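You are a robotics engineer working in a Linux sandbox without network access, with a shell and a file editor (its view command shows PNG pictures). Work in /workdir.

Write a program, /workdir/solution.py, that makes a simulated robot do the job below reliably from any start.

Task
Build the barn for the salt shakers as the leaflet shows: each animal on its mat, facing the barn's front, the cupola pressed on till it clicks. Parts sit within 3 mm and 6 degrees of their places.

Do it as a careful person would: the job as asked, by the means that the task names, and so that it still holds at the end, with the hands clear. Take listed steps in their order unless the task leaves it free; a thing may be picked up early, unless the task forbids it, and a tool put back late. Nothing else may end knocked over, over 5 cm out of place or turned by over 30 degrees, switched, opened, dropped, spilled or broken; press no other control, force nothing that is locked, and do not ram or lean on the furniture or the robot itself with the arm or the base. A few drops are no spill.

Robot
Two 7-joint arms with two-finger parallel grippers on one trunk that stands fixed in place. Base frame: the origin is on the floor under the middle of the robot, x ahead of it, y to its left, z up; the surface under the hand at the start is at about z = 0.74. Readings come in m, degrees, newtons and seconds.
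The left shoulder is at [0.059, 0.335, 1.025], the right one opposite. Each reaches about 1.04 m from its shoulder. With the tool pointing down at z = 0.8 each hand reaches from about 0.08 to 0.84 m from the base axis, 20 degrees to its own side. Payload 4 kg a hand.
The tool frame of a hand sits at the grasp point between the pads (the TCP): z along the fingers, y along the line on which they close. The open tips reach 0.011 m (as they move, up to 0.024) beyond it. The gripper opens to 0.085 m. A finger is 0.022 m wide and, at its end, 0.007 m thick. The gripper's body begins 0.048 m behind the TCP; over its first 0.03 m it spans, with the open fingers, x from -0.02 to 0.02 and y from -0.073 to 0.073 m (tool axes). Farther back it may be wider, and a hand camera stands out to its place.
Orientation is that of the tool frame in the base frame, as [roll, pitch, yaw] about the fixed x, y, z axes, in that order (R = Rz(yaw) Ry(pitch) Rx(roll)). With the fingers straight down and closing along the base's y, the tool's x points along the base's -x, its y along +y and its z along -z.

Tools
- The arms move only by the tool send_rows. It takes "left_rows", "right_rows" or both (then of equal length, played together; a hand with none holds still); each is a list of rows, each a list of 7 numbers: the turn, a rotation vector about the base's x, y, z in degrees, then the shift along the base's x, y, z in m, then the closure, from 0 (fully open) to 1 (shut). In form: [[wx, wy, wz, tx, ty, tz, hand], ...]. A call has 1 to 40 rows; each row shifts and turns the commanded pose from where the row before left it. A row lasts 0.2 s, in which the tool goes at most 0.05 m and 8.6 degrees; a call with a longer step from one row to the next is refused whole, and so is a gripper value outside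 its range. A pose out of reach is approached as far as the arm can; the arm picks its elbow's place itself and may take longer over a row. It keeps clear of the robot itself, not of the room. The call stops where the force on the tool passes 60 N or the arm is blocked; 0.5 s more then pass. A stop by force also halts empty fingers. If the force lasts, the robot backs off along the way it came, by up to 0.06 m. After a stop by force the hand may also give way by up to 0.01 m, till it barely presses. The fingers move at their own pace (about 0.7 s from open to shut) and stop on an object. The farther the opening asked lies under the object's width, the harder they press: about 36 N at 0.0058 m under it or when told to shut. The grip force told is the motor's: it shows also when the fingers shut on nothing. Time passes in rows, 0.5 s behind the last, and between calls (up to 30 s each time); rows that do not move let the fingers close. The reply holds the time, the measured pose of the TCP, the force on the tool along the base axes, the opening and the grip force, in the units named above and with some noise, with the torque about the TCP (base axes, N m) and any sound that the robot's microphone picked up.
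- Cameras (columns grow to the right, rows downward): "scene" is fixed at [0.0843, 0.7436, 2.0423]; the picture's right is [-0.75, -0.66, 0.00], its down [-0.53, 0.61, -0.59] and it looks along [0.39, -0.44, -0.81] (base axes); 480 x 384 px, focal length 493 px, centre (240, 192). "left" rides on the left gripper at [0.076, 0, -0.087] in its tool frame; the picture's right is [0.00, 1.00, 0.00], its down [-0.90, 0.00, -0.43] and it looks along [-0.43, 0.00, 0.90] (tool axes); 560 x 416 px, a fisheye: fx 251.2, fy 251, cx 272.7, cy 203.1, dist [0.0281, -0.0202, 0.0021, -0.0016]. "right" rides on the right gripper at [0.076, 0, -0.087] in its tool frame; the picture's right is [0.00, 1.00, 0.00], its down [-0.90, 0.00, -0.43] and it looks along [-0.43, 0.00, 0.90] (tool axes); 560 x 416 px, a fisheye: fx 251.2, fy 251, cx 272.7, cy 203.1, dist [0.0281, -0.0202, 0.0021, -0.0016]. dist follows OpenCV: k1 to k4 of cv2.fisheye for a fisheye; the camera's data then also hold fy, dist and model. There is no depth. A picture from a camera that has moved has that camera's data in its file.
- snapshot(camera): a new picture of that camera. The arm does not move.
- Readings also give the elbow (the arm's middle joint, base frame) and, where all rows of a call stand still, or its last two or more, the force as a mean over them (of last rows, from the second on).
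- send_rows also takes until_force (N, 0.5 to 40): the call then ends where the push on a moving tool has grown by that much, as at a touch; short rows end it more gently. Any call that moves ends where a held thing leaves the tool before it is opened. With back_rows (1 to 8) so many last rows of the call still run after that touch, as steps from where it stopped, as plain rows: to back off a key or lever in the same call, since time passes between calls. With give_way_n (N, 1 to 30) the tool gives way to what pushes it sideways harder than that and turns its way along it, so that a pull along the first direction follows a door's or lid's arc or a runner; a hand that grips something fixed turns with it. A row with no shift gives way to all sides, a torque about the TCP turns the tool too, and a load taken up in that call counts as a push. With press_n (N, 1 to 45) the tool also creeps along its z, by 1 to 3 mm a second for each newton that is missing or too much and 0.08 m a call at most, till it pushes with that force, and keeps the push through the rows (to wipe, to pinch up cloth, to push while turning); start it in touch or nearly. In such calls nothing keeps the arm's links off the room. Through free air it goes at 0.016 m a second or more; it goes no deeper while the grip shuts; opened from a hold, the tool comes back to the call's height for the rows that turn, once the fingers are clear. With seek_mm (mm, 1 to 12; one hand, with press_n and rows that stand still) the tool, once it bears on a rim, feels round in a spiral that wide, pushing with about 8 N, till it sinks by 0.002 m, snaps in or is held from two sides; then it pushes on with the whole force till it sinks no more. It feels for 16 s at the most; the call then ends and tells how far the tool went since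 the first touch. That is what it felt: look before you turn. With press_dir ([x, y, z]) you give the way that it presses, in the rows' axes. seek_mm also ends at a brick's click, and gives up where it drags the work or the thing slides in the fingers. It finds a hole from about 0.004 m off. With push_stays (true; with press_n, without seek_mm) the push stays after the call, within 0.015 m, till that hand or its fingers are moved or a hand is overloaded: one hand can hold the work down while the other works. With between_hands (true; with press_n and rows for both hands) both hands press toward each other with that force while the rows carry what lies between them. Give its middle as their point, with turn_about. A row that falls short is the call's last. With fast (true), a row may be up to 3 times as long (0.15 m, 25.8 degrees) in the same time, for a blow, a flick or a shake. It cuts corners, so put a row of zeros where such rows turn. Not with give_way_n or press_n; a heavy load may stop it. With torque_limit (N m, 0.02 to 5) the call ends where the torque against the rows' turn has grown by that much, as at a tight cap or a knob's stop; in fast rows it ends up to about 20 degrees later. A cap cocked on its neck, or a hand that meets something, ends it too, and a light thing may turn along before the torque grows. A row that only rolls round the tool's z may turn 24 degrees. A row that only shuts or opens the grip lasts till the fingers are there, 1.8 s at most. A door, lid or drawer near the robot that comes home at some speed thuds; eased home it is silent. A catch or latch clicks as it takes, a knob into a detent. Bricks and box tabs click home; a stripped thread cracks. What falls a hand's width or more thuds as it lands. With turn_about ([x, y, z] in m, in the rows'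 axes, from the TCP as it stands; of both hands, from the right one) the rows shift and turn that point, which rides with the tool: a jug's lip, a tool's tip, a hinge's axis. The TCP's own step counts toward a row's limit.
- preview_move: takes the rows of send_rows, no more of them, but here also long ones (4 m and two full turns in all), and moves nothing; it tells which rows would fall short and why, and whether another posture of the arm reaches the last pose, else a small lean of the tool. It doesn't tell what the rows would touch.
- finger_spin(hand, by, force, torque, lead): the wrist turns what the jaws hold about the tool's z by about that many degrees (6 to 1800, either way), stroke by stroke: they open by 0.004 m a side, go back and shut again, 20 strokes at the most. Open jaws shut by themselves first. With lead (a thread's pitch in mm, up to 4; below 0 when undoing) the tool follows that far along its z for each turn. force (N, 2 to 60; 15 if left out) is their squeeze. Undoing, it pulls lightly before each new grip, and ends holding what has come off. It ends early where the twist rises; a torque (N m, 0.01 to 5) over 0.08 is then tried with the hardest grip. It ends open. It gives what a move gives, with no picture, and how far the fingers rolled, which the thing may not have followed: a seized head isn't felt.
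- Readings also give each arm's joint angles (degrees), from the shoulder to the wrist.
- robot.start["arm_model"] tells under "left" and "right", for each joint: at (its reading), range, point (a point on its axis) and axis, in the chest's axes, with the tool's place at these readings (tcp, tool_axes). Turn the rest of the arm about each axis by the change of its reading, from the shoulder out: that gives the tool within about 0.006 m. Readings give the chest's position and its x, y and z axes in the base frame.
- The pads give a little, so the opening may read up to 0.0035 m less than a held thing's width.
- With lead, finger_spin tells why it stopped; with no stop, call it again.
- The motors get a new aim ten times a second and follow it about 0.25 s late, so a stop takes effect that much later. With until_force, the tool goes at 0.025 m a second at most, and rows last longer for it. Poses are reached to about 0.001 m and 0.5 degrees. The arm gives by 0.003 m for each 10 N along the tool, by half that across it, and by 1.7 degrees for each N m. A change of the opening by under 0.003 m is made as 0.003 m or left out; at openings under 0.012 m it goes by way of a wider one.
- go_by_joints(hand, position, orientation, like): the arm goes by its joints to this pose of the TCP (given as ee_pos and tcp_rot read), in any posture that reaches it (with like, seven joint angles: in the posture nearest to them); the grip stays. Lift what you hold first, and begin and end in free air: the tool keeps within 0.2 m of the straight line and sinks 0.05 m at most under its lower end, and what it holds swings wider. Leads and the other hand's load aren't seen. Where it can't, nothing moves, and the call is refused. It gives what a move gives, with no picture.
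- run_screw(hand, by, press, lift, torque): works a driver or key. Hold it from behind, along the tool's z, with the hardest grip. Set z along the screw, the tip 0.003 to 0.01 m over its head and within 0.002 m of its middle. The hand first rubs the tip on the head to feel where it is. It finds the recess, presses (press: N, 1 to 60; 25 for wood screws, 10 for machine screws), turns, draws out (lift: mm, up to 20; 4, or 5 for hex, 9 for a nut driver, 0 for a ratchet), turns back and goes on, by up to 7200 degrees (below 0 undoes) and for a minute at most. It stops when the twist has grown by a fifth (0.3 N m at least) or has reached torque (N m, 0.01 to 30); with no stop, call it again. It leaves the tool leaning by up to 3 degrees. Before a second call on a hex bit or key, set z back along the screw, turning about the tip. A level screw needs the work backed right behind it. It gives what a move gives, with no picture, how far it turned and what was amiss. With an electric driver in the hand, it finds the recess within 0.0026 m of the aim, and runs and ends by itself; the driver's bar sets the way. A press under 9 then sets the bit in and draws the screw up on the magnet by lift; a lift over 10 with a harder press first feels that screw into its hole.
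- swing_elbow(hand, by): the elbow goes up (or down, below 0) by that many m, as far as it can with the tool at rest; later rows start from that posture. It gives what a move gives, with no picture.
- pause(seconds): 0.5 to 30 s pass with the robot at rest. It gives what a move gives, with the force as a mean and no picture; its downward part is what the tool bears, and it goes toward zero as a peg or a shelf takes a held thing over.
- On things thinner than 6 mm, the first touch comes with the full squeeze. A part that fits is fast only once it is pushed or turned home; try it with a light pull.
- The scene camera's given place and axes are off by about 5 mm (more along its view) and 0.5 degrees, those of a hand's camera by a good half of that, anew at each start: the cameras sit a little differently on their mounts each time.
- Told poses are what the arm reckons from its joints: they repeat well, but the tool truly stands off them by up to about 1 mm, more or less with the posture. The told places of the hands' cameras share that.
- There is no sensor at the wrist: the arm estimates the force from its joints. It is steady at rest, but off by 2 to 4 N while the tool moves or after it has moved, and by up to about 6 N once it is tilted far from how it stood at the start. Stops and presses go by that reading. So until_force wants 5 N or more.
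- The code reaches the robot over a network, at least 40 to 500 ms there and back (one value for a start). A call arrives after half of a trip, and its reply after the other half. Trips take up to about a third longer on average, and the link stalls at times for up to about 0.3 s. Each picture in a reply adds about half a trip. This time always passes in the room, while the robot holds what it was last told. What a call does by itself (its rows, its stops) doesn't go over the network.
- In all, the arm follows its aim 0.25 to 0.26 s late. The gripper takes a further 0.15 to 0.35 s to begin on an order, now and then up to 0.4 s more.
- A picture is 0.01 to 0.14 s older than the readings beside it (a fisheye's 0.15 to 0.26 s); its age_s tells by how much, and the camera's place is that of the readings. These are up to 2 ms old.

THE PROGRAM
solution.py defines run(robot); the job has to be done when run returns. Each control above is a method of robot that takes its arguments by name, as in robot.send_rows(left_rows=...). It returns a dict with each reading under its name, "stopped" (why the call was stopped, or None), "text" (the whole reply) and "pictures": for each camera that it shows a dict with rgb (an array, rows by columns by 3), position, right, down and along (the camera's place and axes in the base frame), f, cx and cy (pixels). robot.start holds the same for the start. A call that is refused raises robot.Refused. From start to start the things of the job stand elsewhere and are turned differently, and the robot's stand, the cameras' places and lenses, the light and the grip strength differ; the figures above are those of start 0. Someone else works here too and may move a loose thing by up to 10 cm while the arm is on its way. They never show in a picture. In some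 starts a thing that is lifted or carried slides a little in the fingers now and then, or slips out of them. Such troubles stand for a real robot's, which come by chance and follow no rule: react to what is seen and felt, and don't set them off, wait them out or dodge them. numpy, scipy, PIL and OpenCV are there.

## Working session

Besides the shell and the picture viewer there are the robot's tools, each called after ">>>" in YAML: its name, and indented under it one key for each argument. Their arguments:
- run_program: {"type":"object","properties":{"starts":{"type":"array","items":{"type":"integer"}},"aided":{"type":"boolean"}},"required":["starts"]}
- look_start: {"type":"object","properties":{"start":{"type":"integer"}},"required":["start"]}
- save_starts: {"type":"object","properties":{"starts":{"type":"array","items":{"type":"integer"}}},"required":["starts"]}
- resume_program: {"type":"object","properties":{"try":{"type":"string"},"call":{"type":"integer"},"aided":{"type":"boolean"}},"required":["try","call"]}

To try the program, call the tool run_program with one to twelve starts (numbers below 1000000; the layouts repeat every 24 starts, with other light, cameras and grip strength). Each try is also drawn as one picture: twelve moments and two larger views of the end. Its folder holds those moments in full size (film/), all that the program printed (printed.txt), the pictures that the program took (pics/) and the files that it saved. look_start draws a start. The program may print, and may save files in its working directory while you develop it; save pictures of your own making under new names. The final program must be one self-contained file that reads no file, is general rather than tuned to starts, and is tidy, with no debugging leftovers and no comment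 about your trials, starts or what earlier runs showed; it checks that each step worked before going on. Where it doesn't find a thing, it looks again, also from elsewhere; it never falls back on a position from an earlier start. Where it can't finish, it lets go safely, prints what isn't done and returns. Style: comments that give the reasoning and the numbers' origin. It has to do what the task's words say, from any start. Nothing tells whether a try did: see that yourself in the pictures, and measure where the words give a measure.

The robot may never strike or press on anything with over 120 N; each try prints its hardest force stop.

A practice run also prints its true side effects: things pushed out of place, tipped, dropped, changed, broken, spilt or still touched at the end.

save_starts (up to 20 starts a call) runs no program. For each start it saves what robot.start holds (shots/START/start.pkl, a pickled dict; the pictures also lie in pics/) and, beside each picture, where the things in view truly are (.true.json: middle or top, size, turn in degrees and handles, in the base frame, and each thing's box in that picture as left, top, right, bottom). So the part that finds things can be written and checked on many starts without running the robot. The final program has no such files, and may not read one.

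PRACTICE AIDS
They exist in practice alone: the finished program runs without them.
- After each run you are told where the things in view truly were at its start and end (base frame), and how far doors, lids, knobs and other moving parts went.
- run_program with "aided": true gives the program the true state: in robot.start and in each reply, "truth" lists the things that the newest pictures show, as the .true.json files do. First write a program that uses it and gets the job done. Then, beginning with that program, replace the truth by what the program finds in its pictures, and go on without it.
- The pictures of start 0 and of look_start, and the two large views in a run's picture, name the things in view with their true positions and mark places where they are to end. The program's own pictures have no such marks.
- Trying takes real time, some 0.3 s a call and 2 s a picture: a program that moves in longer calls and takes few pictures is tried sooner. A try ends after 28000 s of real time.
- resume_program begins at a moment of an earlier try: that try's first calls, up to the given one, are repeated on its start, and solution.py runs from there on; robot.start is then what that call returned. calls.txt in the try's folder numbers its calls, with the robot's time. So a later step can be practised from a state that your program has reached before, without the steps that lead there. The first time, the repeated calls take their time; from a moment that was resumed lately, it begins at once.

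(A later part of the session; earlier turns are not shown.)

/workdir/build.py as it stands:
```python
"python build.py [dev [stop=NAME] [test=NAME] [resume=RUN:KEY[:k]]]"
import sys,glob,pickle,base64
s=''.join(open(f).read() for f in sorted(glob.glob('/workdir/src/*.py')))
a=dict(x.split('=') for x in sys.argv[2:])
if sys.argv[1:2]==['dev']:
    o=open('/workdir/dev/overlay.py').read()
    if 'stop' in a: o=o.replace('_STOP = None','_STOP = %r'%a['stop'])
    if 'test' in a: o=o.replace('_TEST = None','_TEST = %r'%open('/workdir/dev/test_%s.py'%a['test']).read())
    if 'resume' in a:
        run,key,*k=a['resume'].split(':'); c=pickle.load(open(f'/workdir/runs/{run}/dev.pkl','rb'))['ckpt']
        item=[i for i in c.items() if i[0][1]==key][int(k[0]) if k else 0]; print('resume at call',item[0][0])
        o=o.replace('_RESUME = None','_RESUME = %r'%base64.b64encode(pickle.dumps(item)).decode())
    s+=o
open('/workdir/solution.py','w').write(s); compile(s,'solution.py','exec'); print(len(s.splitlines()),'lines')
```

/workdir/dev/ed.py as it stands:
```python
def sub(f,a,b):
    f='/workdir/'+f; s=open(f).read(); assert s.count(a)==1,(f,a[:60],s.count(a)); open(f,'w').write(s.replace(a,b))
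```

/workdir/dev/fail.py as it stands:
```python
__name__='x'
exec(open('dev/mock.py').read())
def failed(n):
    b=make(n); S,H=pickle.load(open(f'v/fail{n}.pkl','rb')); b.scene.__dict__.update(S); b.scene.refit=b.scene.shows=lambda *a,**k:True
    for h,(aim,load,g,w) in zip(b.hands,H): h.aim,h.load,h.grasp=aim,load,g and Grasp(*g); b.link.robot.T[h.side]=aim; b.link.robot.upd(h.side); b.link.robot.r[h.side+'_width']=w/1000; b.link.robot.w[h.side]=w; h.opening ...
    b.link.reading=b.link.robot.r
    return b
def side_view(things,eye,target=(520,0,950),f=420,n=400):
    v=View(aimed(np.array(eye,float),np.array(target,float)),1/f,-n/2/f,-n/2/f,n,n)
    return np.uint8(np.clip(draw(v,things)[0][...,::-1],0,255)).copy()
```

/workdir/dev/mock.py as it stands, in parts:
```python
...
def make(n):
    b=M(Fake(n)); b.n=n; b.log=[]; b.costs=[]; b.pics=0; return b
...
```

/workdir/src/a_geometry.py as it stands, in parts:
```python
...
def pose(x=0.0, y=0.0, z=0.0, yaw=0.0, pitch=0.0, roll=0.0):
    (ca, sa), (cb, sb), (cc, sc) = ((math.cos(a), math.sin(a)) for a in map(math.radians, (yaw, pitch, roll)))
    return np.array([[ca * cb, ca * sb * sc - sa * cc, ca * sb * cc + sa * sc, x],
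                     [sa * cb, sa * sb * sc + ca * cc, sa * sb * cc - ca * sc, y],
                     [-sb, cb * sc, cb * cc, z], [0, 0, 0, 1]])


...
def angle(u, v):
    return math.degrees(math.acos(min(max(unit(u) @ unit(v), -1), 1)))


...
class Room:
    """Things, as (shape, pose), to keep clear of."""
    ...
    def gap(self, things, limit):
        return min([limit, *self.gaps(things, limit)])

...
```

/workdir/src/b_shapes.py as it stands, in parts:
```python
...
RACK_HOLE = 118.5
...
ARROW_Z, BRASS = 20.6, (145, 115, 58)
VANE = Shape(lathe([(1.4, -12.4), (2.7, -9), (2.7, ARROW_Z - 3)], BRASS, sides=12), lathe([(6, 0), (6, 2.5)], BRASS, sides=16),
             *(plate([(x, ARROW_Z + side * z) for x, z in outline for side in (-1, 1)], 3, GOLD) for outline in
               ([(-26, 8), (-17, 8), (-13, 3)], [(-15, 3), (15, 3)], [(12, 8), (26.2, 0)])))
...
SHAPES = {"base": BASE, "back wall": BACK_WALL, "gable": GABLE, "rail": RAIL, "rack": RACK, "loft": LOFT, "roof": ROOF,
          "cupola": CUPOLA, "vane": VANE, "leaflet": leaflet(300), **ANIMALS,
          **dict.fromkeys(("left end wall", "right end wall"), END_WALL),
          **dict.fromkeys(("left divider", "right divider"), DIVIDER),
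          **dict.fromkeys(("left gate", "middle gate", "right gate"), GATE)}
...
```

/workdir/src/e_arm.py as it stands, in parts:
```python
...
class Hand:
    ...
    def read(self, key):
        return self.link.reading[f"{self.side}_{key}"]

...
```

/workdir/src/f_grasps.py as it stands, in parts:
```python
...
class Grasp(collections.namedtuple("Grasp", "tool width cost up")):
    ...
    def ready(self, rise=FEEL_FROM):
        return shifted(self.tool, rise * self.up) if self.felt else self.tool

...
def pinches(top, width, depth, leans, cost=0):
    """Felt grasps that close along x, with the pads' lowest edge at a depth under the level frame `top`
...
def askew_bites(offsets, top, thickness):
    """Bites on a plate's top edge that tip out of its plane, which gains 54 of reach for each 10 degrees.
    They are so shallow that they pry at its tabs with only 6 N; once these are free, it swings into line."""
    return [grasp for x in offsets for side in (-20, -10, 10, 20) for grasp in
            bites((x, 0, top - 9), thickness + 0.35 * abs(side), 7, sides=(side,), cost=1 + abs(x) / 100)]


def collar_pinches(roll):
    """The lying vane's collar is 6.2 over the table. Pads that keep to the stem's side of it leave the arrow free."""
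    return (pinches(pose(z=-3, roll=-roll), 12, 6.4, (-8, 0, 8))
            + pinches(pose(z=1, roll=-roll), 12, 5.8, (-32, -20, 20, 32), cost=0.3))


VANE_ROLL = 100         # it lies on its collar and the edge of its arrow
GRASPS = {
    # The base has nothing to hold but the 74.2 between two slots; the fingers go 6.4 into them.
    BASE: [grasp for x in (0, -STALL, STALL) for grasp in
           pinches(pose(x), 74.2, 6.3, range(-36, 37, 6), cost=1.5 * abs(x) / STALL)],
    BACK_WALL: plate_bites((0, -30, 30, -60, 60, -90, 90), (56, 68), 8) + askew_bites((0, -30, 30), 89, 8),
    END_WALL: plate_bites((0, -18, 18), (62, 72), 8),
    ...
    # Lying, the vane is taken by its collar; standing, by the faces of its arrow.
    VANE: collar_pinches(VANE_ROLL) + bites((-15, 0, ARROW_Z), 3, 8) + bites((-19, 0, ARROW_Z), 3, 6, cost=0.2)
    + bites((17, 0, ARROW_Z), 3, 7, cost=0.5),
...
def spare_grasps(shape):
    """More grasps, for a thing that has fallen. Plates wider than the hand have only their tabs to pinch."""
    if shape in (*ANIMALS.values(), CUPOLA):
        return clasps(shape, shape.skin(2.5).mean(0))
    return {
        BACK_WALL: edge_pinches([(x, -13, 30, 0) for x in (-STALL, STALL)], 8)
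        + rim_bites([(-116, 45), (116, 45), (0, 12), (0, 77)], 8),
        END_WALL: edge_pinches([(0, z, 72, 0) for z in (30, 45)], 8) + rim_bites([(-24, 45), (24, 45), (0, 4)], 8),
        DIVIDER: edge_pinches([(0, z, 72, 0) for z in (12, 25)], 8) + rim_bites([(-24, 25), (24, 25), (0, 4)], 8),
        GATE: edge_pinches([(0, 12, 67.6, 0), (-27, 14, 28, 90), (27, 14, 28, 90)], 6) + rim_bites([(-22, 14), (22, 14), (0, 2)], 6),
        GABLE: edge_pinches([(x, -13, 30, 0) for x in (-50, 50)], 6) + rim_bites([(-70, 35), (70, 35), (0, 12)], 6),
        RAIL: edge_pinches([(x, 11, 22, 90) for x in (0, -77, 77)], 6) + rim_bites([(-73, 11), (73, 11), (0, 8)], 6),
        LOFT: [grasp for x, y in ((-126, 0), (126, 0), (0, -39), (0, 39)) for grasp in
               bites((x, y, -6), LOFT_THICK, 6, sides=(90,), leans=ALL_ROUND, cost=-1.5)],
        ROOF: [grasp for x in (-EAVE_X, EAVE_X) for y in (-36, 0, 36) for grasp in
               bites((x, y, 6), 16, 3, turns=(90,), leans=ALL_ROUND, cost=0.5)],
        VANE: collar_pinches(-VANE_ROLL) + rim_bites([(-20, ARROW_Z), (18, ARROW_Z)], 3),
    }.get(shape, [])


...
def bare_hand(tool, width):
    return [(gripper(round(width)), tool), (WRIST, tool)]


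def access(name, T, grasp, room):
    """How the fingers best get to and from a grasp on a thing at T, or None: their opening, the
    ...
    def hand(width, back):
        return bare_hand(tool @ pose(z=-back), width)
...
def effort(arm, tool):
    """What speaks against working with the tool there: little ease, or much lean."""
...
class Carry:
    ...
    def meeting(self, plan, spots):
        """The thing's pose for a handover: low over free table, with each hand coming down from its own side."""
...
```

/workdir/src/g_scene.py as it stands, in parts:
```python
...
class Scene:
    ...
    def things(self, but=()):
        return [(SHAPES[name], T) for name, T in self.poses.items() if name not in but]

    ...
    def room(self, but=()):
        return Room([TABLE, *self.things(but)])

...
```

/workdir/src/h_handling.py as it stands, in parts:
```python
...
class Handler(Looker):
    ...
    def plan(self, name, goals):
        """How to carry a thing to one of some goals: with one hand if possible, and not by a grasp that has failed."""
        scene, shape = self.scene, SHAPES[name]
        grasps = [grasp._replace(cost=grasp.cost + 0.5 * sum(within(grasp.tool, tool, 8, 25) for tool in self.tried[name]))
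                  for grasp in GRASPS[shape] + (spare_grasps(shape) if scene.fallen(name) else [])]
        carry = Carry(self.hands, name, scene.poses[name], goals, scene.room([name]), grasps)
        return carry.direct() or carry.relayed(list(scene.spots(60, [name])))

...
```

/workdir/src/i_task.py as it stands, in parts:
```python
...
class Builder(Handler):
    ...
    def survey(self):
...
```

```bash
cd /workdir && sed -i 's|sides=(side,), cost=1 + abs(x) / 100)\]|sides=(side,), cost=0.4 + abs(side) / 12 + abs(x) / 100)]|' src/f_grasps.py && python build.py && cat > t.py <<'EOF'
exec(open('dev/fail.py').read())
b=failed(12); S=b.scene; T=S.poses['vane']; room=S.room(['vane'])
for k,v in S.poses.items():
    if not S.supports[k]: print(k,xyy(v).round())
for g in GRASPS[VANE]:
    if not g.felt: continue
    tool=T@g.ready(); print('lean %.0f'%angle(tool[:3,2],(0,0,-1)),[round(effort(h.arm,T@g.tool),1) for h in b.hands],access('vane',T,g,room),{k:round(Room([(SHAPES[k],U)]).gap(bare_hand(tool,19),8),1) for k,U in S.poses.items() if Room([(SHAPES[k],U)]).gap(bare_hand(tool,19),8)<8})
g=GRASPS[VANE][2]
c=T[:3,3]
im=[side_view(S.things()+bare_hand(T@g.ready(),19)[:1],c+e,c,f=600) for e in ((-200,0,150),(0,200,150),(0,-200,150))]
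cv2.imwrite('v/a.png',np.hstack(im))
EOF
python t.py
```

```text
2350 lines
rack [582. 394. 756. -90.]
leaflet [795. 437. 746. -93.]
vane [ 416.  292.  746. -147.]
base [570.  80. 760. -90.]
lean 8 [0.8, np.float64(0.9)] None {'rack': np.float64(-1.1), 'vane': np.float64(4.2)}
lean 8 [0.0, np.float64(0.9)] None {'rack': np.float64(-1.1), 'vane': np.float64(4.2)}
lean 0 [0.2, inf] None {'rack': np.float64(-1.1), 'vane': np.float64(4.0)}
lean 0 [0.2, inf] None {'rack': np.float64(-1.1), 'vane': np.float64(4.0)}
lean 8 [0.7, inf] None {'rack': np.float64(-0.8), 'vane': np.float64(3.9)}
lean 8 [0.7, inf] None {'rack': np.float64(-0.8), 'vane': np.float64(3.9)}
lean 32 [inf, 0.4] None {'rack': np.float64(0.9), 'vane': np.float64(3.9), 'roof': np.float64(3.8)}
lean 32 [0.4, 0.4] None {'rack': np.float64(0.9), 'vane': np.float64(3.9), 'roof': np.float64(4.1)}
lean 20 [inf, np.float64(0.4)] None {'rack': np.float64(0.6), 'vane': np.float64(3.8)}
lean 20 [0.2, np.float64(0.4)] None {'rack': np.float64(0.6), 'vane': np.float64(3.8)}
lean 20 [0.7, inf] None {'rack': np.float64(0.5), 'vane': np.float64(3.9)}
lean 20 [0.7, inf] None {'rack': np.float64(0.8), 'vane': np.float64(3.9)}
lean 32 [1.4, inf] None {'rack': np.float64(0.8), 'vane': np.float64(3.9)}
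lean 32 [inf, inf] None {'rack': np.float64(0.8), 'vane': np.float64(3.9)}
```

View /workdir/v/a.png

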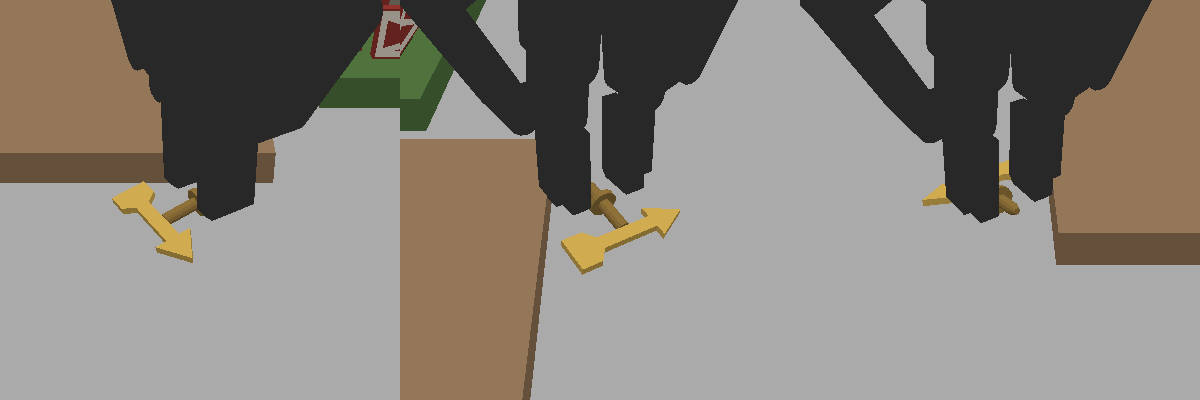

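```bash
cd /workdir && cat > t.py <<'EOF'
exec(open('dev/ed.py').read())
sub('src/f_grasps.py','''def collar_pinches(roll):
    """The lying vane's collar is 6.2 over the table. Pads that keep to the stem's side of it leave the arrow free."""
    return (pinches(pose(z=-3, roll=-roll), 12, 6.4, (-8, 0, 8))
            + pinches(pose(z=1, roll=-roll), 12, 5.8, (-32, -20, 20, 32), cost=0.3))
''','''def vane_pinches(roll):
    """The lying vane's collar is 6.2 over the table. Pads that keep to the stem's side of it leave the arrow free
    for the other hand. Where something stands in their way, the collar's other side or the arrow's ends have to do."""
    return (pinches(pose(z=-3, roll=-roll), 12, 6.4, (-8, 0, 8))
            + pinches(pose(z=1, roll=-roll), 12, 5.8, (-32, -20, 20, 32), cost=0.3)
            + pinches(pose(z=5.5, roll=-roll), 12, 4.9, (-8, 0, 8), cost=0.6)
            + pinches(pose(z=ARROW_Z, roll=-roll), 52.2, 2.4, (-10, 0, 10), cost=1.4))
''')
sub('src/f_grasps.py','VANE: collar_pinches(VANE_ROLL)','VANE: vane_pinches(VANE_ROLL)')
sub('src/f_grasps.py','VANE: collar_pinches(-VANE_ROLL)','VANE: vane_pinches(-VANE_ROLL)')
EOF
python t.py && python build.py && (python dev/mock.py -v 12 | grep -a "vane\|RELAY\|^12" | cut -c1-150 & python dev/mock.py -v 4 10 | grep "base\|back wall\|gable\|vane" | cut -c1-150; wait)
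```

```text
2353 lines
vane           l tip[ 0. -3.  9.] w12 lean  8/ 8 ease 1.0/1.0 margin 2.0/4.4 cost 2.7 to [706. 209. 746. 180.]
vane           l tip[ 0. -6. -4.] w12 lean  8/30 ease 1.0/1.0 margin 7.5/8.0 cost 3.0 to [ 574.   80. 1035.  -90.]
   RELAY tip[-22.   0.  15.] at [ 522. -298.  831.] leans 46/46 ease 1.0/1.0 margin 5.7
12 OK base [570.  80. 760. -90.] moves 23 oneview 0 sim 1116s calls 339 pics 164 cpu 50s [(2.7, 'vane'), (3.0, 'vane*')]
vane           r tip[ 0. -6. -2.] w12 lean  0/ 0 ease 1.0/1.0 margin 5.8/5.8 cost 0.2 to [435.  33. 746. 100.]
base           r tip[ 0. -6. -2.] w74 lean 36/36 ease 1.0/1.0 margin 8.0/8.0 cost 5.6 to [700. -40. 760. 160.]
base           r tip[ 0. -3. -5.] w74 lean 12/12 ease 1.0/1.0 margin 8.0/8.0 cost 0.4 to [590. -55. 760. -80.]
back wall      l tip[ 2.  0. 68.] w8 lean 15/15 ease 1.0/1.0 margin 7.0/8.0 cost 0.5 to [635. -47. 760. -80.]
gable          l tip[ 2.  0. 72.] w6 lean 15/15 ease 1.0/1.0 margin 8.0/8.0 cost 0.3 to [632. -48. 862. -80.]
vane           r tip[ 0. -6. -4.] w12 lean  8/30 ease 0.8/1.0 margin 7.5/8.0 cost 2.8 to [ 594.  -54. 1035.  -80.]
4 OK base [590. -55. 760. -80.] moves 24 oneview 0 sim 1179s calls 359 pics 170 cpu 34s [(2.8, 'vane*'), (5.6, 'base')]
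base           r tip[ 0.  3. -5.] w74 lean 12/12 ease 0.3/1.0 margin 8.0/8.0 cost 1.1 to [610. -85. 760. -90.]
back wall      l tip[-30.   1.  73.] w12 lean 10/10 ease 0.5/0.9 margin 8.0/8.0 cost 2.6 to [656. -85. 760. -90.]
gable          l tip[ 2.  1. 86.] w10 lean 18/18 ease 1.0/1.0 margin 8.0/8.0 cost 2.0 to [652. -85. 862. -90.]
vane           r tip[ 0. -6. -4.] w12 lean  8/30 ease 1.0/1.0 margin 7.5/8.0 cost 2.9 to [ 614.  -85. 1035.  -90.]
10 OK base [610. -85. 760. -90.] moves 21 oneview 0 sim 1024s calls 308 pics 152 cpu 24s [(2.6, 'back wall'), (2.9, 'vane*')]
```

```bash
cd /workdir
cat > t.py <<'EOF'
exec(open('dev/fail.py').read())
for n in (15,0,5,7,9,11,13):
    b=make(n); b.survey()
    p=b.plan('vane',[b.scene.poses['rack'] @ pose(RACK_HOLE, yaw=y) for y in range(0, 360, 30)])
    print(n,p and (round(p.cost,1),p.hand.side,p.then and p.meeting[:3,3].round()),xyy(b.scene.poses['vane']).round(),xyy(b.scene.poses['rack']).round(),flush=True)
EOF
python t.py; python build.py dev test=vane
```

```text
15 (np.float64(2.0), 'right', array([727., -44., 833.])) [ 714. -119.  746.  -17.] [537. 282. 756. -96.]
0 (np.float64(2.4), 'left', array([646., 188., 898.])) [ 680.  160.  746. -177.] [548. 380. 756. -85.]
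5 (np.float64(2.6), 'left', array([ 439., -197.,  828.])) [572. 532. 746. -27.] [619. 331. 756. -85.]
7 (np.float64(2.2), 'right', array([574., -67., 821.])) [ 422.  158.  746. -168.] [594. 347. 756. -91.]
9 (np.float64(3.3), 'left', array([509., 172., 831.])) [ 729.  119.  746. -104.] [ 663.  384.  756. -108.]
11 (np.float64(2.9), 'left', array([391., 104., 828.])) [336. 378. 746.  25.] [537. 296. 756. -88.]
13 (np.float64(2.0), 'right', array([397., 234., 823.])) [465. 120. 746.  26.] [537. 434. 756. -91.]
2454 lines
```

>>> run_program:
  starts: [15,0,5,11]
  aided: true

```text
start 15: the program ran to its end; ended at 172 s after 60 calls; force stops 0; side effects: none; picture: runs/018_start15/film.png
truly, at the start (base frame, m): barn base middle [0.56, -0.045, 0.75], turned -84.0 degrees; back wall middle [0.662, 0.27, 0.796], turned -96.0 degrees; end wall middle [0.568, 0.335, 0.8], turned -96.0 degrees; end wall middle [0.557, 0.225, 0.8], turned -96.0 degrees; stall divider middle [0.519, 0.34, 0.776], turned -96.0 degrees; stall divider middle [0.507, 0.231, 0.776], turned -96.0 degrees; stall gate middle [0.473, 0.388, 0.765], turned -96.0 degrees; stall gate middle [0.463, 0.291, 0.765], turned -96.0 degrees; stall gate middle [0.453, 0.193, 0.765], turned -96.0 degrees; barn gable middle [0.612, 0.275, 0.805], turned -96.0 degrees; loft rail middle [0.413, 0.296, 0.762], turned -96.0 degrees; loft floor middle [0.49, -0.392, 0.76], turned 87.0 degrees; barn roof middle [0.707, -0.353, 0.819], turned 77.0 degrees; weather vane middle [0.712, -0.127, 0.745], turned -17.0 degrees; farm cow shaker middle [0.38, -0.107, 0.77], turned 61.0 degrees; farm pig shaker middle [0.445, 0.085, 0.759], turned 6.0 degrees
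truly, at the end (base frame, m): barn base middle [0.56, -0.045, 0.75], turned -84.0 degrees; back wall middle [0.662, 0.27, 0.796], turned -96.0 degrees; end wall middle [0.568, 0.335, 0.8], turned -96.0 degrees; end wall middle [0.557, 0.225, 0.8], turned -96.0 degrees; stall divider middle [0.519, 0.34, 0.776], turned -96.0 degrees; stall divider middle [0.507, 0.231, 0.776], turned -96.0 degrees; stall gate middle [0.473, 0.388, 0.765], turned -96.0 degrees; stall gate middle [0.463, 0.291, 0.765], turned -96.0 degrees; stall gate middle [0.453, 0.193, 0.765], turned -96.0 degrees; barn gable middle [0.612, 0.275, 0.805], turned -96.0 degrees; loft rail middle [0.413, 0.296, 0.762], turned -96.0 degrees; loft floor middle [0.49, -0.392, 0.76], turned 87.0 degrees; barn roof middle [0.707, -0.353, 0.819], turned 77.0 degrees; weather vane middle [0.525, 0.166, 0.764], turned 54.0 degrees; farm cow shaker middle [0.38, -0.107, 0.77], turned 61.0 degrees; farm pig shaker middle [0.445, 0.085, 0.759], turned 6.0 degrees
calls 60 t 171 cpu 68

start 0: the program ran to its end; ended at 185 s after 59 calls; force stops 0; side effects: none; picture: runs/018_start0/film.png
truly, at the start (base frame, m): barn base middle [0.679, -0.002, 0.75], turned 152.0 degrees; back wall middle [0.674, 0.39, 0.796], turned -86.0 degrees; end wall middle [0.571, 0.437, 0.8], turned -86.0 degrees; end wall middle [0.579, 0.327, 0.8], turned -86.0 degrees; stall divider middle [0.521, 0.433, 0.776], turned -86.0 degrees; stall divider middle [0.529, 0.324, 0.776], turned -86.0 degrees; stall gate middle [0.468, 0.472, 0.765], turned -86.0 degrees; stall gate middle [0.475, 0.375, 0.765], turned -86.0 degrees; stall gate middle [0.483, 0.277, 0.765], turned -86.0 degrees; barn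 gable middle [0.625, 0.386, 0.805], turned -86.0 degrees; loft rail middle [0.425, 0.371, 0.762], turned -86.0 degrees; loft floor middle [0.532, -0.29, 0.76], turned 83.0 degrees; barn roof middle [0.811, -0.313, 0.819], turned 100.0 degrees; weather vane middle [0.679, 0.168, 0.745], turned -178.0 degrees; farm cow shaker middle [0.539, 0.167, 0.77], turned -115.0 degrees; farm pig shaker middle [0.463, 0.053, 0.759], turned -105.0 degrees
truly, at the end (base frame, m): barn base middle [0.679, -0.002, 0.75], turned 152.0 degrees; back wall middle [0.674, 0.39, 0.796], turned -86.0 degrees; end wall middle [0.571, 0.437, 0.8], turned -86.0 degrees; end wall middle [0.579, 0.327, 0.8], turned -86.0 degrees; stall divider middle [0.521, 0.433, 0.776], turned -86.0 degrees; stall divider middle [0.529, 0.324, 0.776], turned -86.0 degrees; stall gate middle [0.468, 0.472, 0.765], turned -86.0 degrees; stall gate middle [0.475, 0.375, 0.765], turned -86.0 degrees; stall gate middle [0.483, 0.277, 0.765], turned -86.0 degrees; barn gable middle [0.625, 0.386, 0.805], turned -86.0 degrees; loft rail middle [0.425, 0.371, 0.762], turned -86.0 degrees; loft floor middle [0.532, -0.29, 0.76], turned 83.0 degrees; barn roof middle [0.811, -0.313, 0.819], turned 100.0 degrees; weather vane middle [0.56, 0.264, 0.764], turned 64.0 degrees; farm cow shaker middle [0.539, 0.167, 0.77], turned -115.0 degrees; farm pig shaker middle [0.463, 0.053, 0.759], turned -105.0 degrees
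calls 59 t 183 cpu 66

start 5: the program ran to its end; ended at 162 s after 57 calls; force stops 0; side effects: none; picture: runs/018_start5/film.png
truly, at the start (base frame, m): barn base middle [0.848, 0.023, 0.75], turned 34.0 degrees; back wall middle [0.744, 0.342, 0.796], turned -85.0 degrees; end wall middle [0.639, 0.388, 0.8], turned -85.0 degrees; end wall middle [0.649, 0.278, 0.8], turned -85.0 degrees; stall divider middle [0.59, 0.384, 0.776], turned -85.0 degrees; stall divider middle [0.599, 0.274, 0.776], turned -85.0 degrees; stall gate middle [0.536, 0.422, 0.765], turned -85.0 degrees; stall gate middle [0.545, 0.324, 0.765], turned -85.0 degrees; stall gate middle [0.553, 0.227, 0.765], turned -85.0 degrees; barn gable middle [0.694, 0.338, 0.805], turned -85.0 degrees; loft rail middle [0.495, 0.32, 0.762], turned -85.0 degrees; loft floor middle [0.608, -0.249, 0.76], turned -88.0 degrees; barn roof middle [0.785, -0.312, 0.819], turned 60.0 degrees; weather vane middle [0.569, 0.525, 0.745], turned -28.0 degrees; farm cow shaker middle [0.61, -0.012, 0.77], turned -94.0 degrees; farm pig shaker middle [0.506, 0.013, 0.759], turned -133.0 degrees
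truly, at the end (base frame, m): barn base middle [0.848, 0.023, 0.75], turned 34.0 degrees; back wall middle [0.744, 0.342, 0.796], turned -85.0 degrees; end wall middle [0.639, 0.388, 0.8], turned -85.0 degrees; end wall middle [0.649, 0.278, 0.8], turned -85.0 degrees; stall divider middle [0.59, 0.384, 0.776], turned -85.0 degrees; stall divider middle [0.599, 0.274, 0.776], turned -85.0 degrees; stall gate middle [0.536, 0.422, 0.765], turned -85.0 degrees; stall gate middle [0.545, 0.324, 0.765], turned -85.0 degrees; stall gate middle [0.553, 0.227, 0.765], turned -85.0 degrees; barn gable middle [0.694, 0.338, 0.805], turned -85.0 degrees; loft rail middle [0.495, 0.32, 0.762], turned -85.0 degrees; loft floor middle [0.608, -0.249, 0.76], turned -88.0 degrees; barn roof middle [0.785, -0.312, 0.819], turned 60.0 degrees; weather vane middle [0.632, 0.213, 0.764], turned 35.0 degrees; farm cow shaker middle [0.61, -0.012, 0.77], turned -94.0 degrees; farm pig shaker middle [0.506, 0.013, 0.759], turned -133.0 degrees
calls 57 t 161 cpu 67

start 11: the program ran to its end; ended at 174 s after 59 calls; force stops 0; side effects: none; picture: runs/018_start11/film.png
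truly, at the start (base frame, m): barn base middle [0.667, -0.066, 0.75], turned 3.0 degrees; back wall middle [0.662, 0.301, 0.796], turned -88.0 degrees; end wall middle [0.561, 0.353, 0.8], turned -88.0 degrees; end wall middle [0.564, 0.243, 0.8], turned -88.0 degrees; stall divider middle [0.511, 0.351, 0.776], turned -88.0 degrees; stall divider middle [0.514, 0.241, 0.776], turned -88.0 degrees; stall gate middle [0.46, 0.393, 0.765], turned -88.0 degrees; stall gate middle [0.462, 0.295, 0.765], turned -88.0 degrees; stall gate middle [0.465, 0.197, 0.765], turned -88.0 degrees; barn gable middle [0.612, 0.299, 0.805], turned -88.0 degrees; loft rail middle [0.412, 0.293, 0.762], turned -88.0 degrees; loft floor middle [0.5, -0.377, 0.76], turned -92.0 degrees; barn roof middle [0.671, -0.283, 0.819], turned -105.0 degrees; weather vane middle [0.339, 0.371, 0.745], turned 24.0 degrees; farm cow shaker middle [0.431, -0.01, 0.77], turned -116.0 degrees; farm pig shaker middle [0.525, 0.066, 0.759], turned -61.0 degrees
truly, at the end (base frame, m): barn base middle [0.667, -0.066, 0.75], turned 3.0 degrees; back wall middle [0.662, 0.301, 0.796], turned -88.0 degrees; end wall middle [0.561, 0.353, 0.8], turned -88.0 degrees; end wall middle [0.564, 0.243, 0.8], turned -88.0 degrees; stall divider middle [0.511, 0.351, 0.776], turned -88.0 degrees; stall divider middle [0.514, 0.241, 0.776], turned -88.0 degrees; stall gate middle [0.46, 0.393, 0.765], turned -88.0 degrees; stall gate middle [0.462, 0.295, 0.765], turned -88.0 degrees; stall gate middle [0.465, 0.197, 0.765], turned -88.0 degrees; barn gable middle [0.612, 0.299, 0.805], turned -88.0 degrees; loft rail middle [0.412, 0.293, 0.762], turned -88.0 degrees; loft floor middle [0.5, -0.377, 0.76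], turned -92.0 degrees; barn roof middle [0.671, -0.283, 0.819], turned -105.0 degrees; weather vane middle [0.541, 0.179, 0.764], turned 31.0 degrees; farm cow shaker middle [0.431, -0.01, 0.77], turned -116.0 degrees; farm pig shaker middle [0.525, 0.066, 0.759], turned -61.0 degrees
calls 59 t 173 cpu 69
```

```bash
cd /workdir; for s in 15 0 5 11; do echo == $s; grep -v "   \. " runs/018_start$s/log.txt | grep -v "search " | cut -c1-150; done; grep "   \. " runs/018_start15/log.txt | tail -32 | cut -c1-170
```

```text
== 15
  22   48.5 plan vane ('2.0', 'right', array([727.4, -43.2, 832.8])) cpu 2
  26   89.6 refit vane True p0.87 moved [-0.1 -0.  -0.   0.1] at [ 714.2 -119.3  746.2  -16.4]
  26   89.6 GRIP vane right tip [ 0.  -5.6 -4.2] w 12.0 lean 8 open 32 margin 7.5
  29   95.0 refit vane True p0.85 moved [-0.   0.1  0.4 -0. ] at [ 714.  -119.7  746.2  -16.4]
  40  122.5 measure vane views [39, 40] p0.71 shift [ 0.7  0.5  0.3 -0.1 -0.2  0.1] rel 
  40  122.5 GRIP vane left tip [-15.    0.   12.6] w 3.0 lean 51 open 23 margin 6.8
  53  160.2 refit rack True p0.76 moved [-0.3  0.5  0.  -0.2] at [538.  282.8 756.  -96.3]
  53  160.2 measure vane views [53, 52] p0.60 shift [-0.   0.5 -0.4  0.  -0.5  0. ] rel [-212.9  -17.8 -252.7    0.5   -0.6  137.6]
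  55  166.3 lower True above 0.3
  56  166.3 refit rack True p0.67 moved [-0.1 -0.   0.   0. ] at [537.9 282.9 756.  -96.3]
  60  171.2 refit rack True p0.79 moved [ 0.2 -0.3  0.  -0. ] at [537.6 282.7 756.  -96.3]
  60  171.2 measure vane views [60, 59] p0.59 shift [ 0.  -0.2 -0.2 -0.1  0.7  0.1] rel [-213.   -18.  -278.9   -0.8   -0.2  137.8]
  60  171.2 vane in rack [118.1  -0.1   0.1  -0.8  -0.3 150. ]
== 0
  22   54.7 plan vane ('2.4', 'left', array([645.7, 188.3, 897.5])) cpu 2
  26   96.9 refit vane True p0.86 moved [-0.1 -0.1 -0.3 -0. ] at [ 679.7  160.1  746.2 -176.9]
  26   96.9 GRIP vane left tip [ 0.  -5.6 -4.2] w 12.0 lean 8 open 32 margin 7.5
  29  103.0 refit vane True p0.77 moved [ 0.2 -0.  -0.2 -0.1] at [ 679.6  159.9  746.2 -176.3]
  38  126.3 measure vane views [37, 38] p0.57 shift [ 0.1  0.9 -0.6  1.   1.6 -0.1] rel 
  38  126.3 GRIP vane right tip [-17.4   0.   14.8] w 3.0 lean 47 open 23 margin 8.0
  51  168.5 refit rack True p0.85 moved [-0.5  0.8  0.  -0.1] at [549.  380.8 756.  -85.5]
  51  168.5 measure vane views [51, 50] p0.82 shift [ 0.2  1.   1.  -0.  -2.2  0. ] rel [ 228.7 -184.6 -251.3   -2.    -1.5  -87.9]
  53  176.0 lower True above 0.8
  54  176.0 refit rack True p0.80 moved [0.2 0.6 0.  0. ] at [549.6 380.7 756.  -85.5]
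  59  183.4 refit rack True p0.85 moved [-0.2 -0.6  0.   0. ] at [549.  380.9 756.  -85.5]
  59  183.4 measure vane views [59, 58] p0.79 shift [ 0.4  0.2 -0.5 -0.3  0.6  0.2] rel [ 227.9 -185.7 -278.8   -0.1    1.   -87.7]
  59  183.4 vane in rack [117.7   1.6   0.2  -1.   -0.7 150.2]
== 5
  22   50.0 plan vane ('2.6', 'left', array([ 439.4, -198.8,  827.5])) cpu 3
  26   90.8 refit vane True p0.89 moved [-0.3 -0.1 -0.6  0. ] at [571.9 532.8 746.2 -26.7]
  26   90.8 GRIP vane left tip [ 0.  -5.6 -4.2] w 12.0 lean 8 open 32 margin 7.5
  29   96.2 refit vane True p0.81 moved [0.5 0.  0.  0.1] at [572.4 532.5 746.2 -27.1]
  39  117.6 measure vane views [38, 39] p0.65 shift [-0.5  0.4 -0.3 -0.9  0.4 -0.3] rel 
  39  117.6 GRIP vane right tip [-17.4   0.   14.8] w 3.0 lean 45 open 23 margin 7.6
  50  150.5 refit rack True p0.85 moved [-0.7  0.4  0.  -0.1] at [618.9 331.2 756.  -84.9]
  50  150.5 measure vane views [50, 49] p0.70 shift [-0.3  0.1  0.7  0.   0.4  0. ] rel [ -73.6  273.3 -251.9    0.3    0.2    0.8]
  52  156.6 lower True above 0.5
  53  156.6 refit rack True p0.81 moved [0.3 0.7 0.  0. ] at [619.6 331.  756.  -84.9]
  57  161.4 refit rack True p0.85 moved [-0.1 -0.4  0.  -0.1] at [619.2 331.1 756.  -85. ]
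  57  161.4 measure vane views [57, 56] p0.70 shift [ 0.6 -0.   0.  -0.3  0.8 -0.8] rel [ -71.6  273.8 -278.4    0.     0.5   -0. ]
  57  161.4 vane in rack [118.3   1.6   0.6  -0.5   0.3 119. ]
== 11
  23   55.7 plan vane ('2.9', 'left', array([690.9, 104.8, 897.5])) cpu 2
  27   96.6 refit vane True p0.76 moved [-0.9 -0.1 -0.5  0. ] at [335.8 377.3 746.2  24.1]
  27   96.6 GRIP vane left tip [ 0.  -5.6 -4.2] w 12.0 lean 8 open 32 margin 7.5
  30  102.6 refit vane True p0.78 moved [-0.3 -0.  -0.1 -0. ] at [335.5 377.2 746.2  24.3]
  40  125.1 measure vane views [39, 40] p0.66 shift [ 1.   0.1  0.5 -1.5  0.   0.2] rel 
  40  125.1 GRIP vane right tip [-17.4   0.   14.8] w 3.0 lean 45 open 23 margin 8.0
  51  157.6 refit rack True p0.77 moved [ 0.  -0.2  0.  -0.1] at [537.3 296.3 756.  -88.5]
  51  157.6 measure vane views [51, 50] p0.79 shift [-1.3 -1.  -2.1 -0.  -0.9 -0. ] rel [-111.6  244.8 -255.2    0.1   -1.4   28.4]
  54  166.9 lower True above 0.0
  55  166.9 refit rack True p0.74 moved [-1.6 -0.8  0.   0.2] at [536.5 297.8 756.  -88.3]
  59  172.7 refit rack True p0.77 moved [ 1.6  0.8  0.  -0.2] at [537.4 296.3 756.  -88.5]
  59  172.7 measure vane views [59, 58] p0.75 shift [ 0.7 -0.1 -0.1 -0.1  0.3 -1.4] rel [-112.2  245.7 -278.9   -0.2    0.1   27. ]
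  59  172.7 vane in rack [118.2   0.4   0.1  -0.3  -0.1 118.9]
  17   42.4    . r 10  [ 680.9 -328.9 1050.4] F [ 0.3 -0.7  1.6] w85.1 q [-11  35 -22  62  15  71 156] 
  19   45.9    . r 13  [ 661.   -29.1 1050.4] F [-1.5 -1.7  0.6] w85.1 q [ 22  41 -22  52  27  74 139] 
  21   48.5    . r 9  [ 501.1  -29.6 1041. ] F [-0.9 -0.6  0.5] w85.1 q [ 20  34 -26  64  14  85 136] 
  23   87.3    . r 40  [ 711.9 -125.3  844.3] F [-0.5  0.8 -0.2] w32.0 q [  26   61   33   49  -37   74 -104] 
  24   88.2    . r 1  [ 711.9 -125.3  844.5] F [-0.5  0.9 -0.2] w32.0 q [  26   61   33   49  -37   74 -104] 
  25   89.6    . r 4  [ 711.9 -127.3  842.6] F [-1.3  0.8  0.3] w32.0 q [  26   61   33   49  -37   74 -104] 
  27   91.3    . r 4  [ 712.  -127.2  842.7] F [-0.5  0.   1.2] w32.0 q [  26   61   33   50  -37   74 -105] 
  28   95.0    . r 15 {'until_force': 7} [ 714.6 -118.   773.2] F [ 0.4 -1.3  1.1] w32.0 q [  26   66   31   51  -39   67 -104] 
  30   96.9    . r 4  [ 714.7 -118.1  773.4] F [ 0.5 -1.2  1.1] w32.0 q [  26   66   31   51  -39   67 -104] 
  31   99.2    . r 8 {'until_force': 7} [ 714.9 -118.2  764.3] F [-0.4 -0.5  2. ] w32.0 q [  26   67   31   51  -39   66 -104] stopped in row 8 (right hand): the force on
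  32  100.0    . r 1  [ 714.9 -118.1  765.5] F [ 1.  -0.2  1.1] w32.0 q [  26   66   31   51  -39   67 -103] 
  33  101.5    . r 1  [ 714.9 -118.1  765.6] F [ 0.9 -0.2  1.2] w12.5 q [  26   66   31   51  -39   67 -103] 
  34  103.1    . r 5 {'until_force': 20} [ 715.4 -118.   781.5] F [1.1 0.1 0.7] w12.5 q [  26   65   31   51  -38   68 -104] 
  35  111.8    . r 40  [724.5 -60.4 841.7] F [ 2.3 -3.1  3.7] w12.5 q [-18  67 -48  77 -10  25 112] 
  36  113.2    . r 4  [723.1 -60.3 841.9] F [ 4.2 -3.2  4.1] w12.5 q [-18  67 -48  77 -10  24 112] 
  37  121.1    . l 36  [708.2  33.3 905.2] F [-3.3  0.8  0.8] w23.7 q [  10   49    5   80  -74   48 -125] 
  38  122.5    . l 4  [709.7  33.3 906.6] F [-4.   0.4  1.2] w23.7 q [  10   49    5   80  -73   49 -125] 
  41  124.8    . l 4  [708.8  32.5 907.4] F [-4.2  0.5  0.8] w23.7 q [  10   49    5   80  -73   49 -125] 
  42  128.4    . l 15 {'until_force': 7} [730.5 -17.3 863.2] F [-4.6  1.   1. ] w23.7 q [  14   56    4   73  -75   44 -126] 
  43  129.9    . l 1  [730.6 -17.1 863.2] F [-4.3  1.2  1. ] w2.9 q [  14   56    4   73  -75   44 -126] 
  44  131.3    . r 1  [723.  -60.4 841.9] F [ 4.8 -2.3  2.9] w31.7 q [-18  67 -48  77 -10  24 112] 
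  45  134.4    . r 12  [ 702.1 -110.5  885.6] F [ 3.9 -2.9  2.1] w31.7 q [-26  61 -50  82 -12  28 114] 
  46  139.0    . r 20  [ 369.  -489.6 1109.7] F [-0.9 -0.9 -1.4] w85.1 q [-43   5 -18  90   2  85  56] 
  47  146.1    . l 32  [516.3 150.2 944.4] F [-0.7  0.5 -1.9] w2.9 q [ 28  30  11  86  -6  65 -70] 
  48  147.5    . l 4  [515.1 151.7 944.5] F [-0.5  0.1 -1.4] w2.9 q [ 28  29  11  87  -6  64 -70] 
  49  153.4    . l 26 {'until_force': 7} [515.5 152.3 819.3] F [-1.3 -1.4  0.8] w2.9 q [ 27  39   9  96  -8  45 -68] 
  50  158.8    . r 21  [646.1 -37.3 820.1] F [ 2.5 -0.5  0.8] w85.1 q [ -5  70 -31  55 -18  67  39] 
  51  160.2    . r 4  [648.4 -38.2 821.4] F [ 2.9 -1.   0.5] w85.1 q [ -5  70 -31  54 -18  67  38] 
  54  163.2    . l 4  [515.6 152.3 819.5] F [-1.  -1.5  0.5] w2.9 q [ 27  39   9  96  -9  45 -67] 
  55  166.3    . l 12 {'until_force': 8} [515.4 152.5 793.7] F [-1.  -0.9  1.4] w2.9 q [ 26  42   9  97  -9  42 -67] 
  57  168.1    . l 1  [515.5 152.4 792.4] F [-0.2 -0.7 -0.6] w22.7 q [ 26  42   9  97  -9  42 -67] 
  58  171.2    . l 12  [515.9 153.2 861.9] F [ 0.4  0.6 -2.8] w22.7 q [ 27  35  10  94  -8  52 -68] 
```

View /workdir/runs/018_start15/film.png

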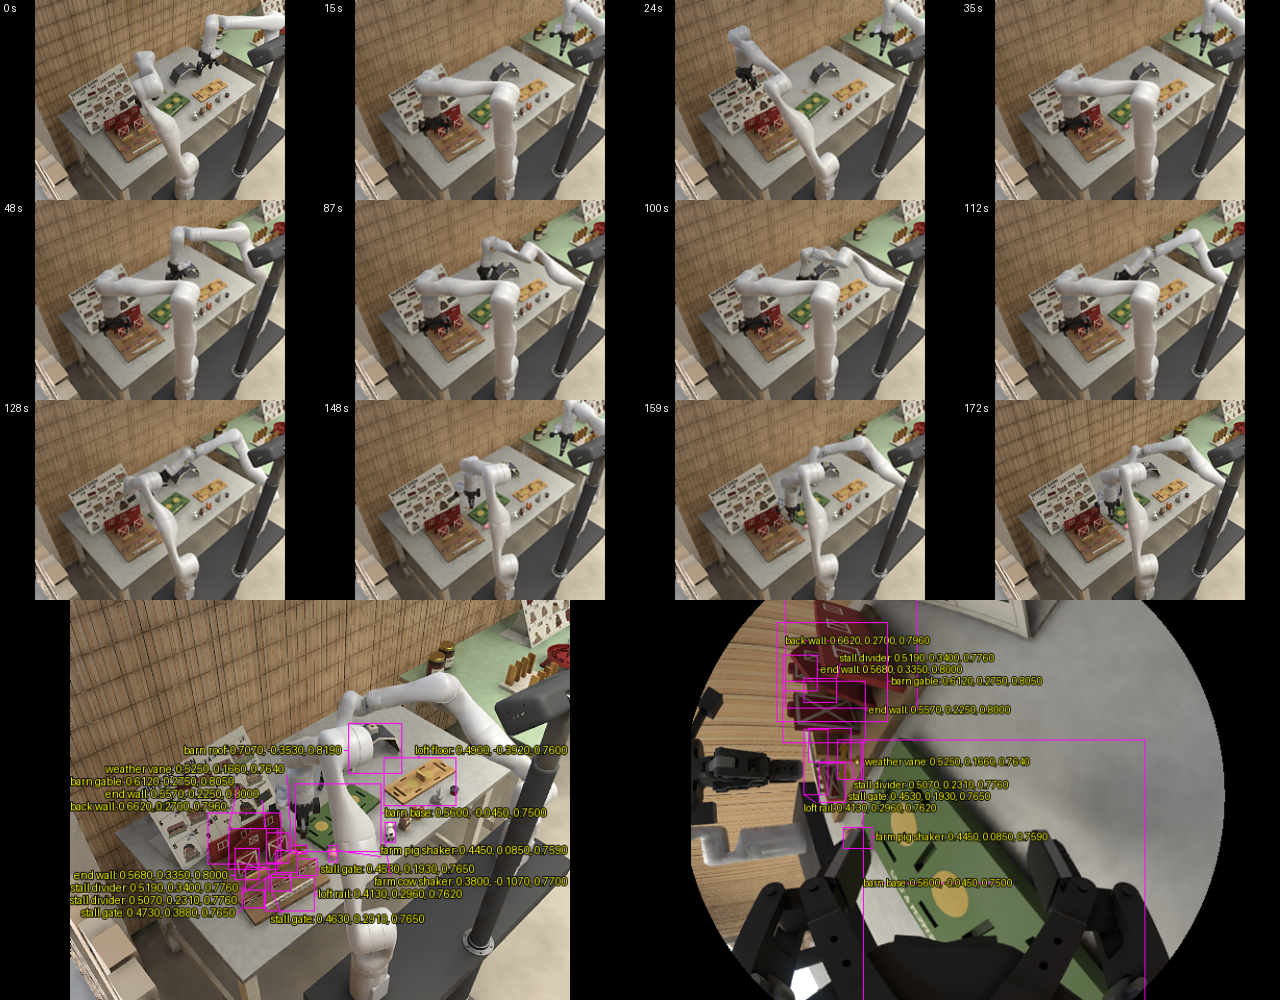

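```bash
cd /workdir; python build.py dev
```

```text
2454 lines
```

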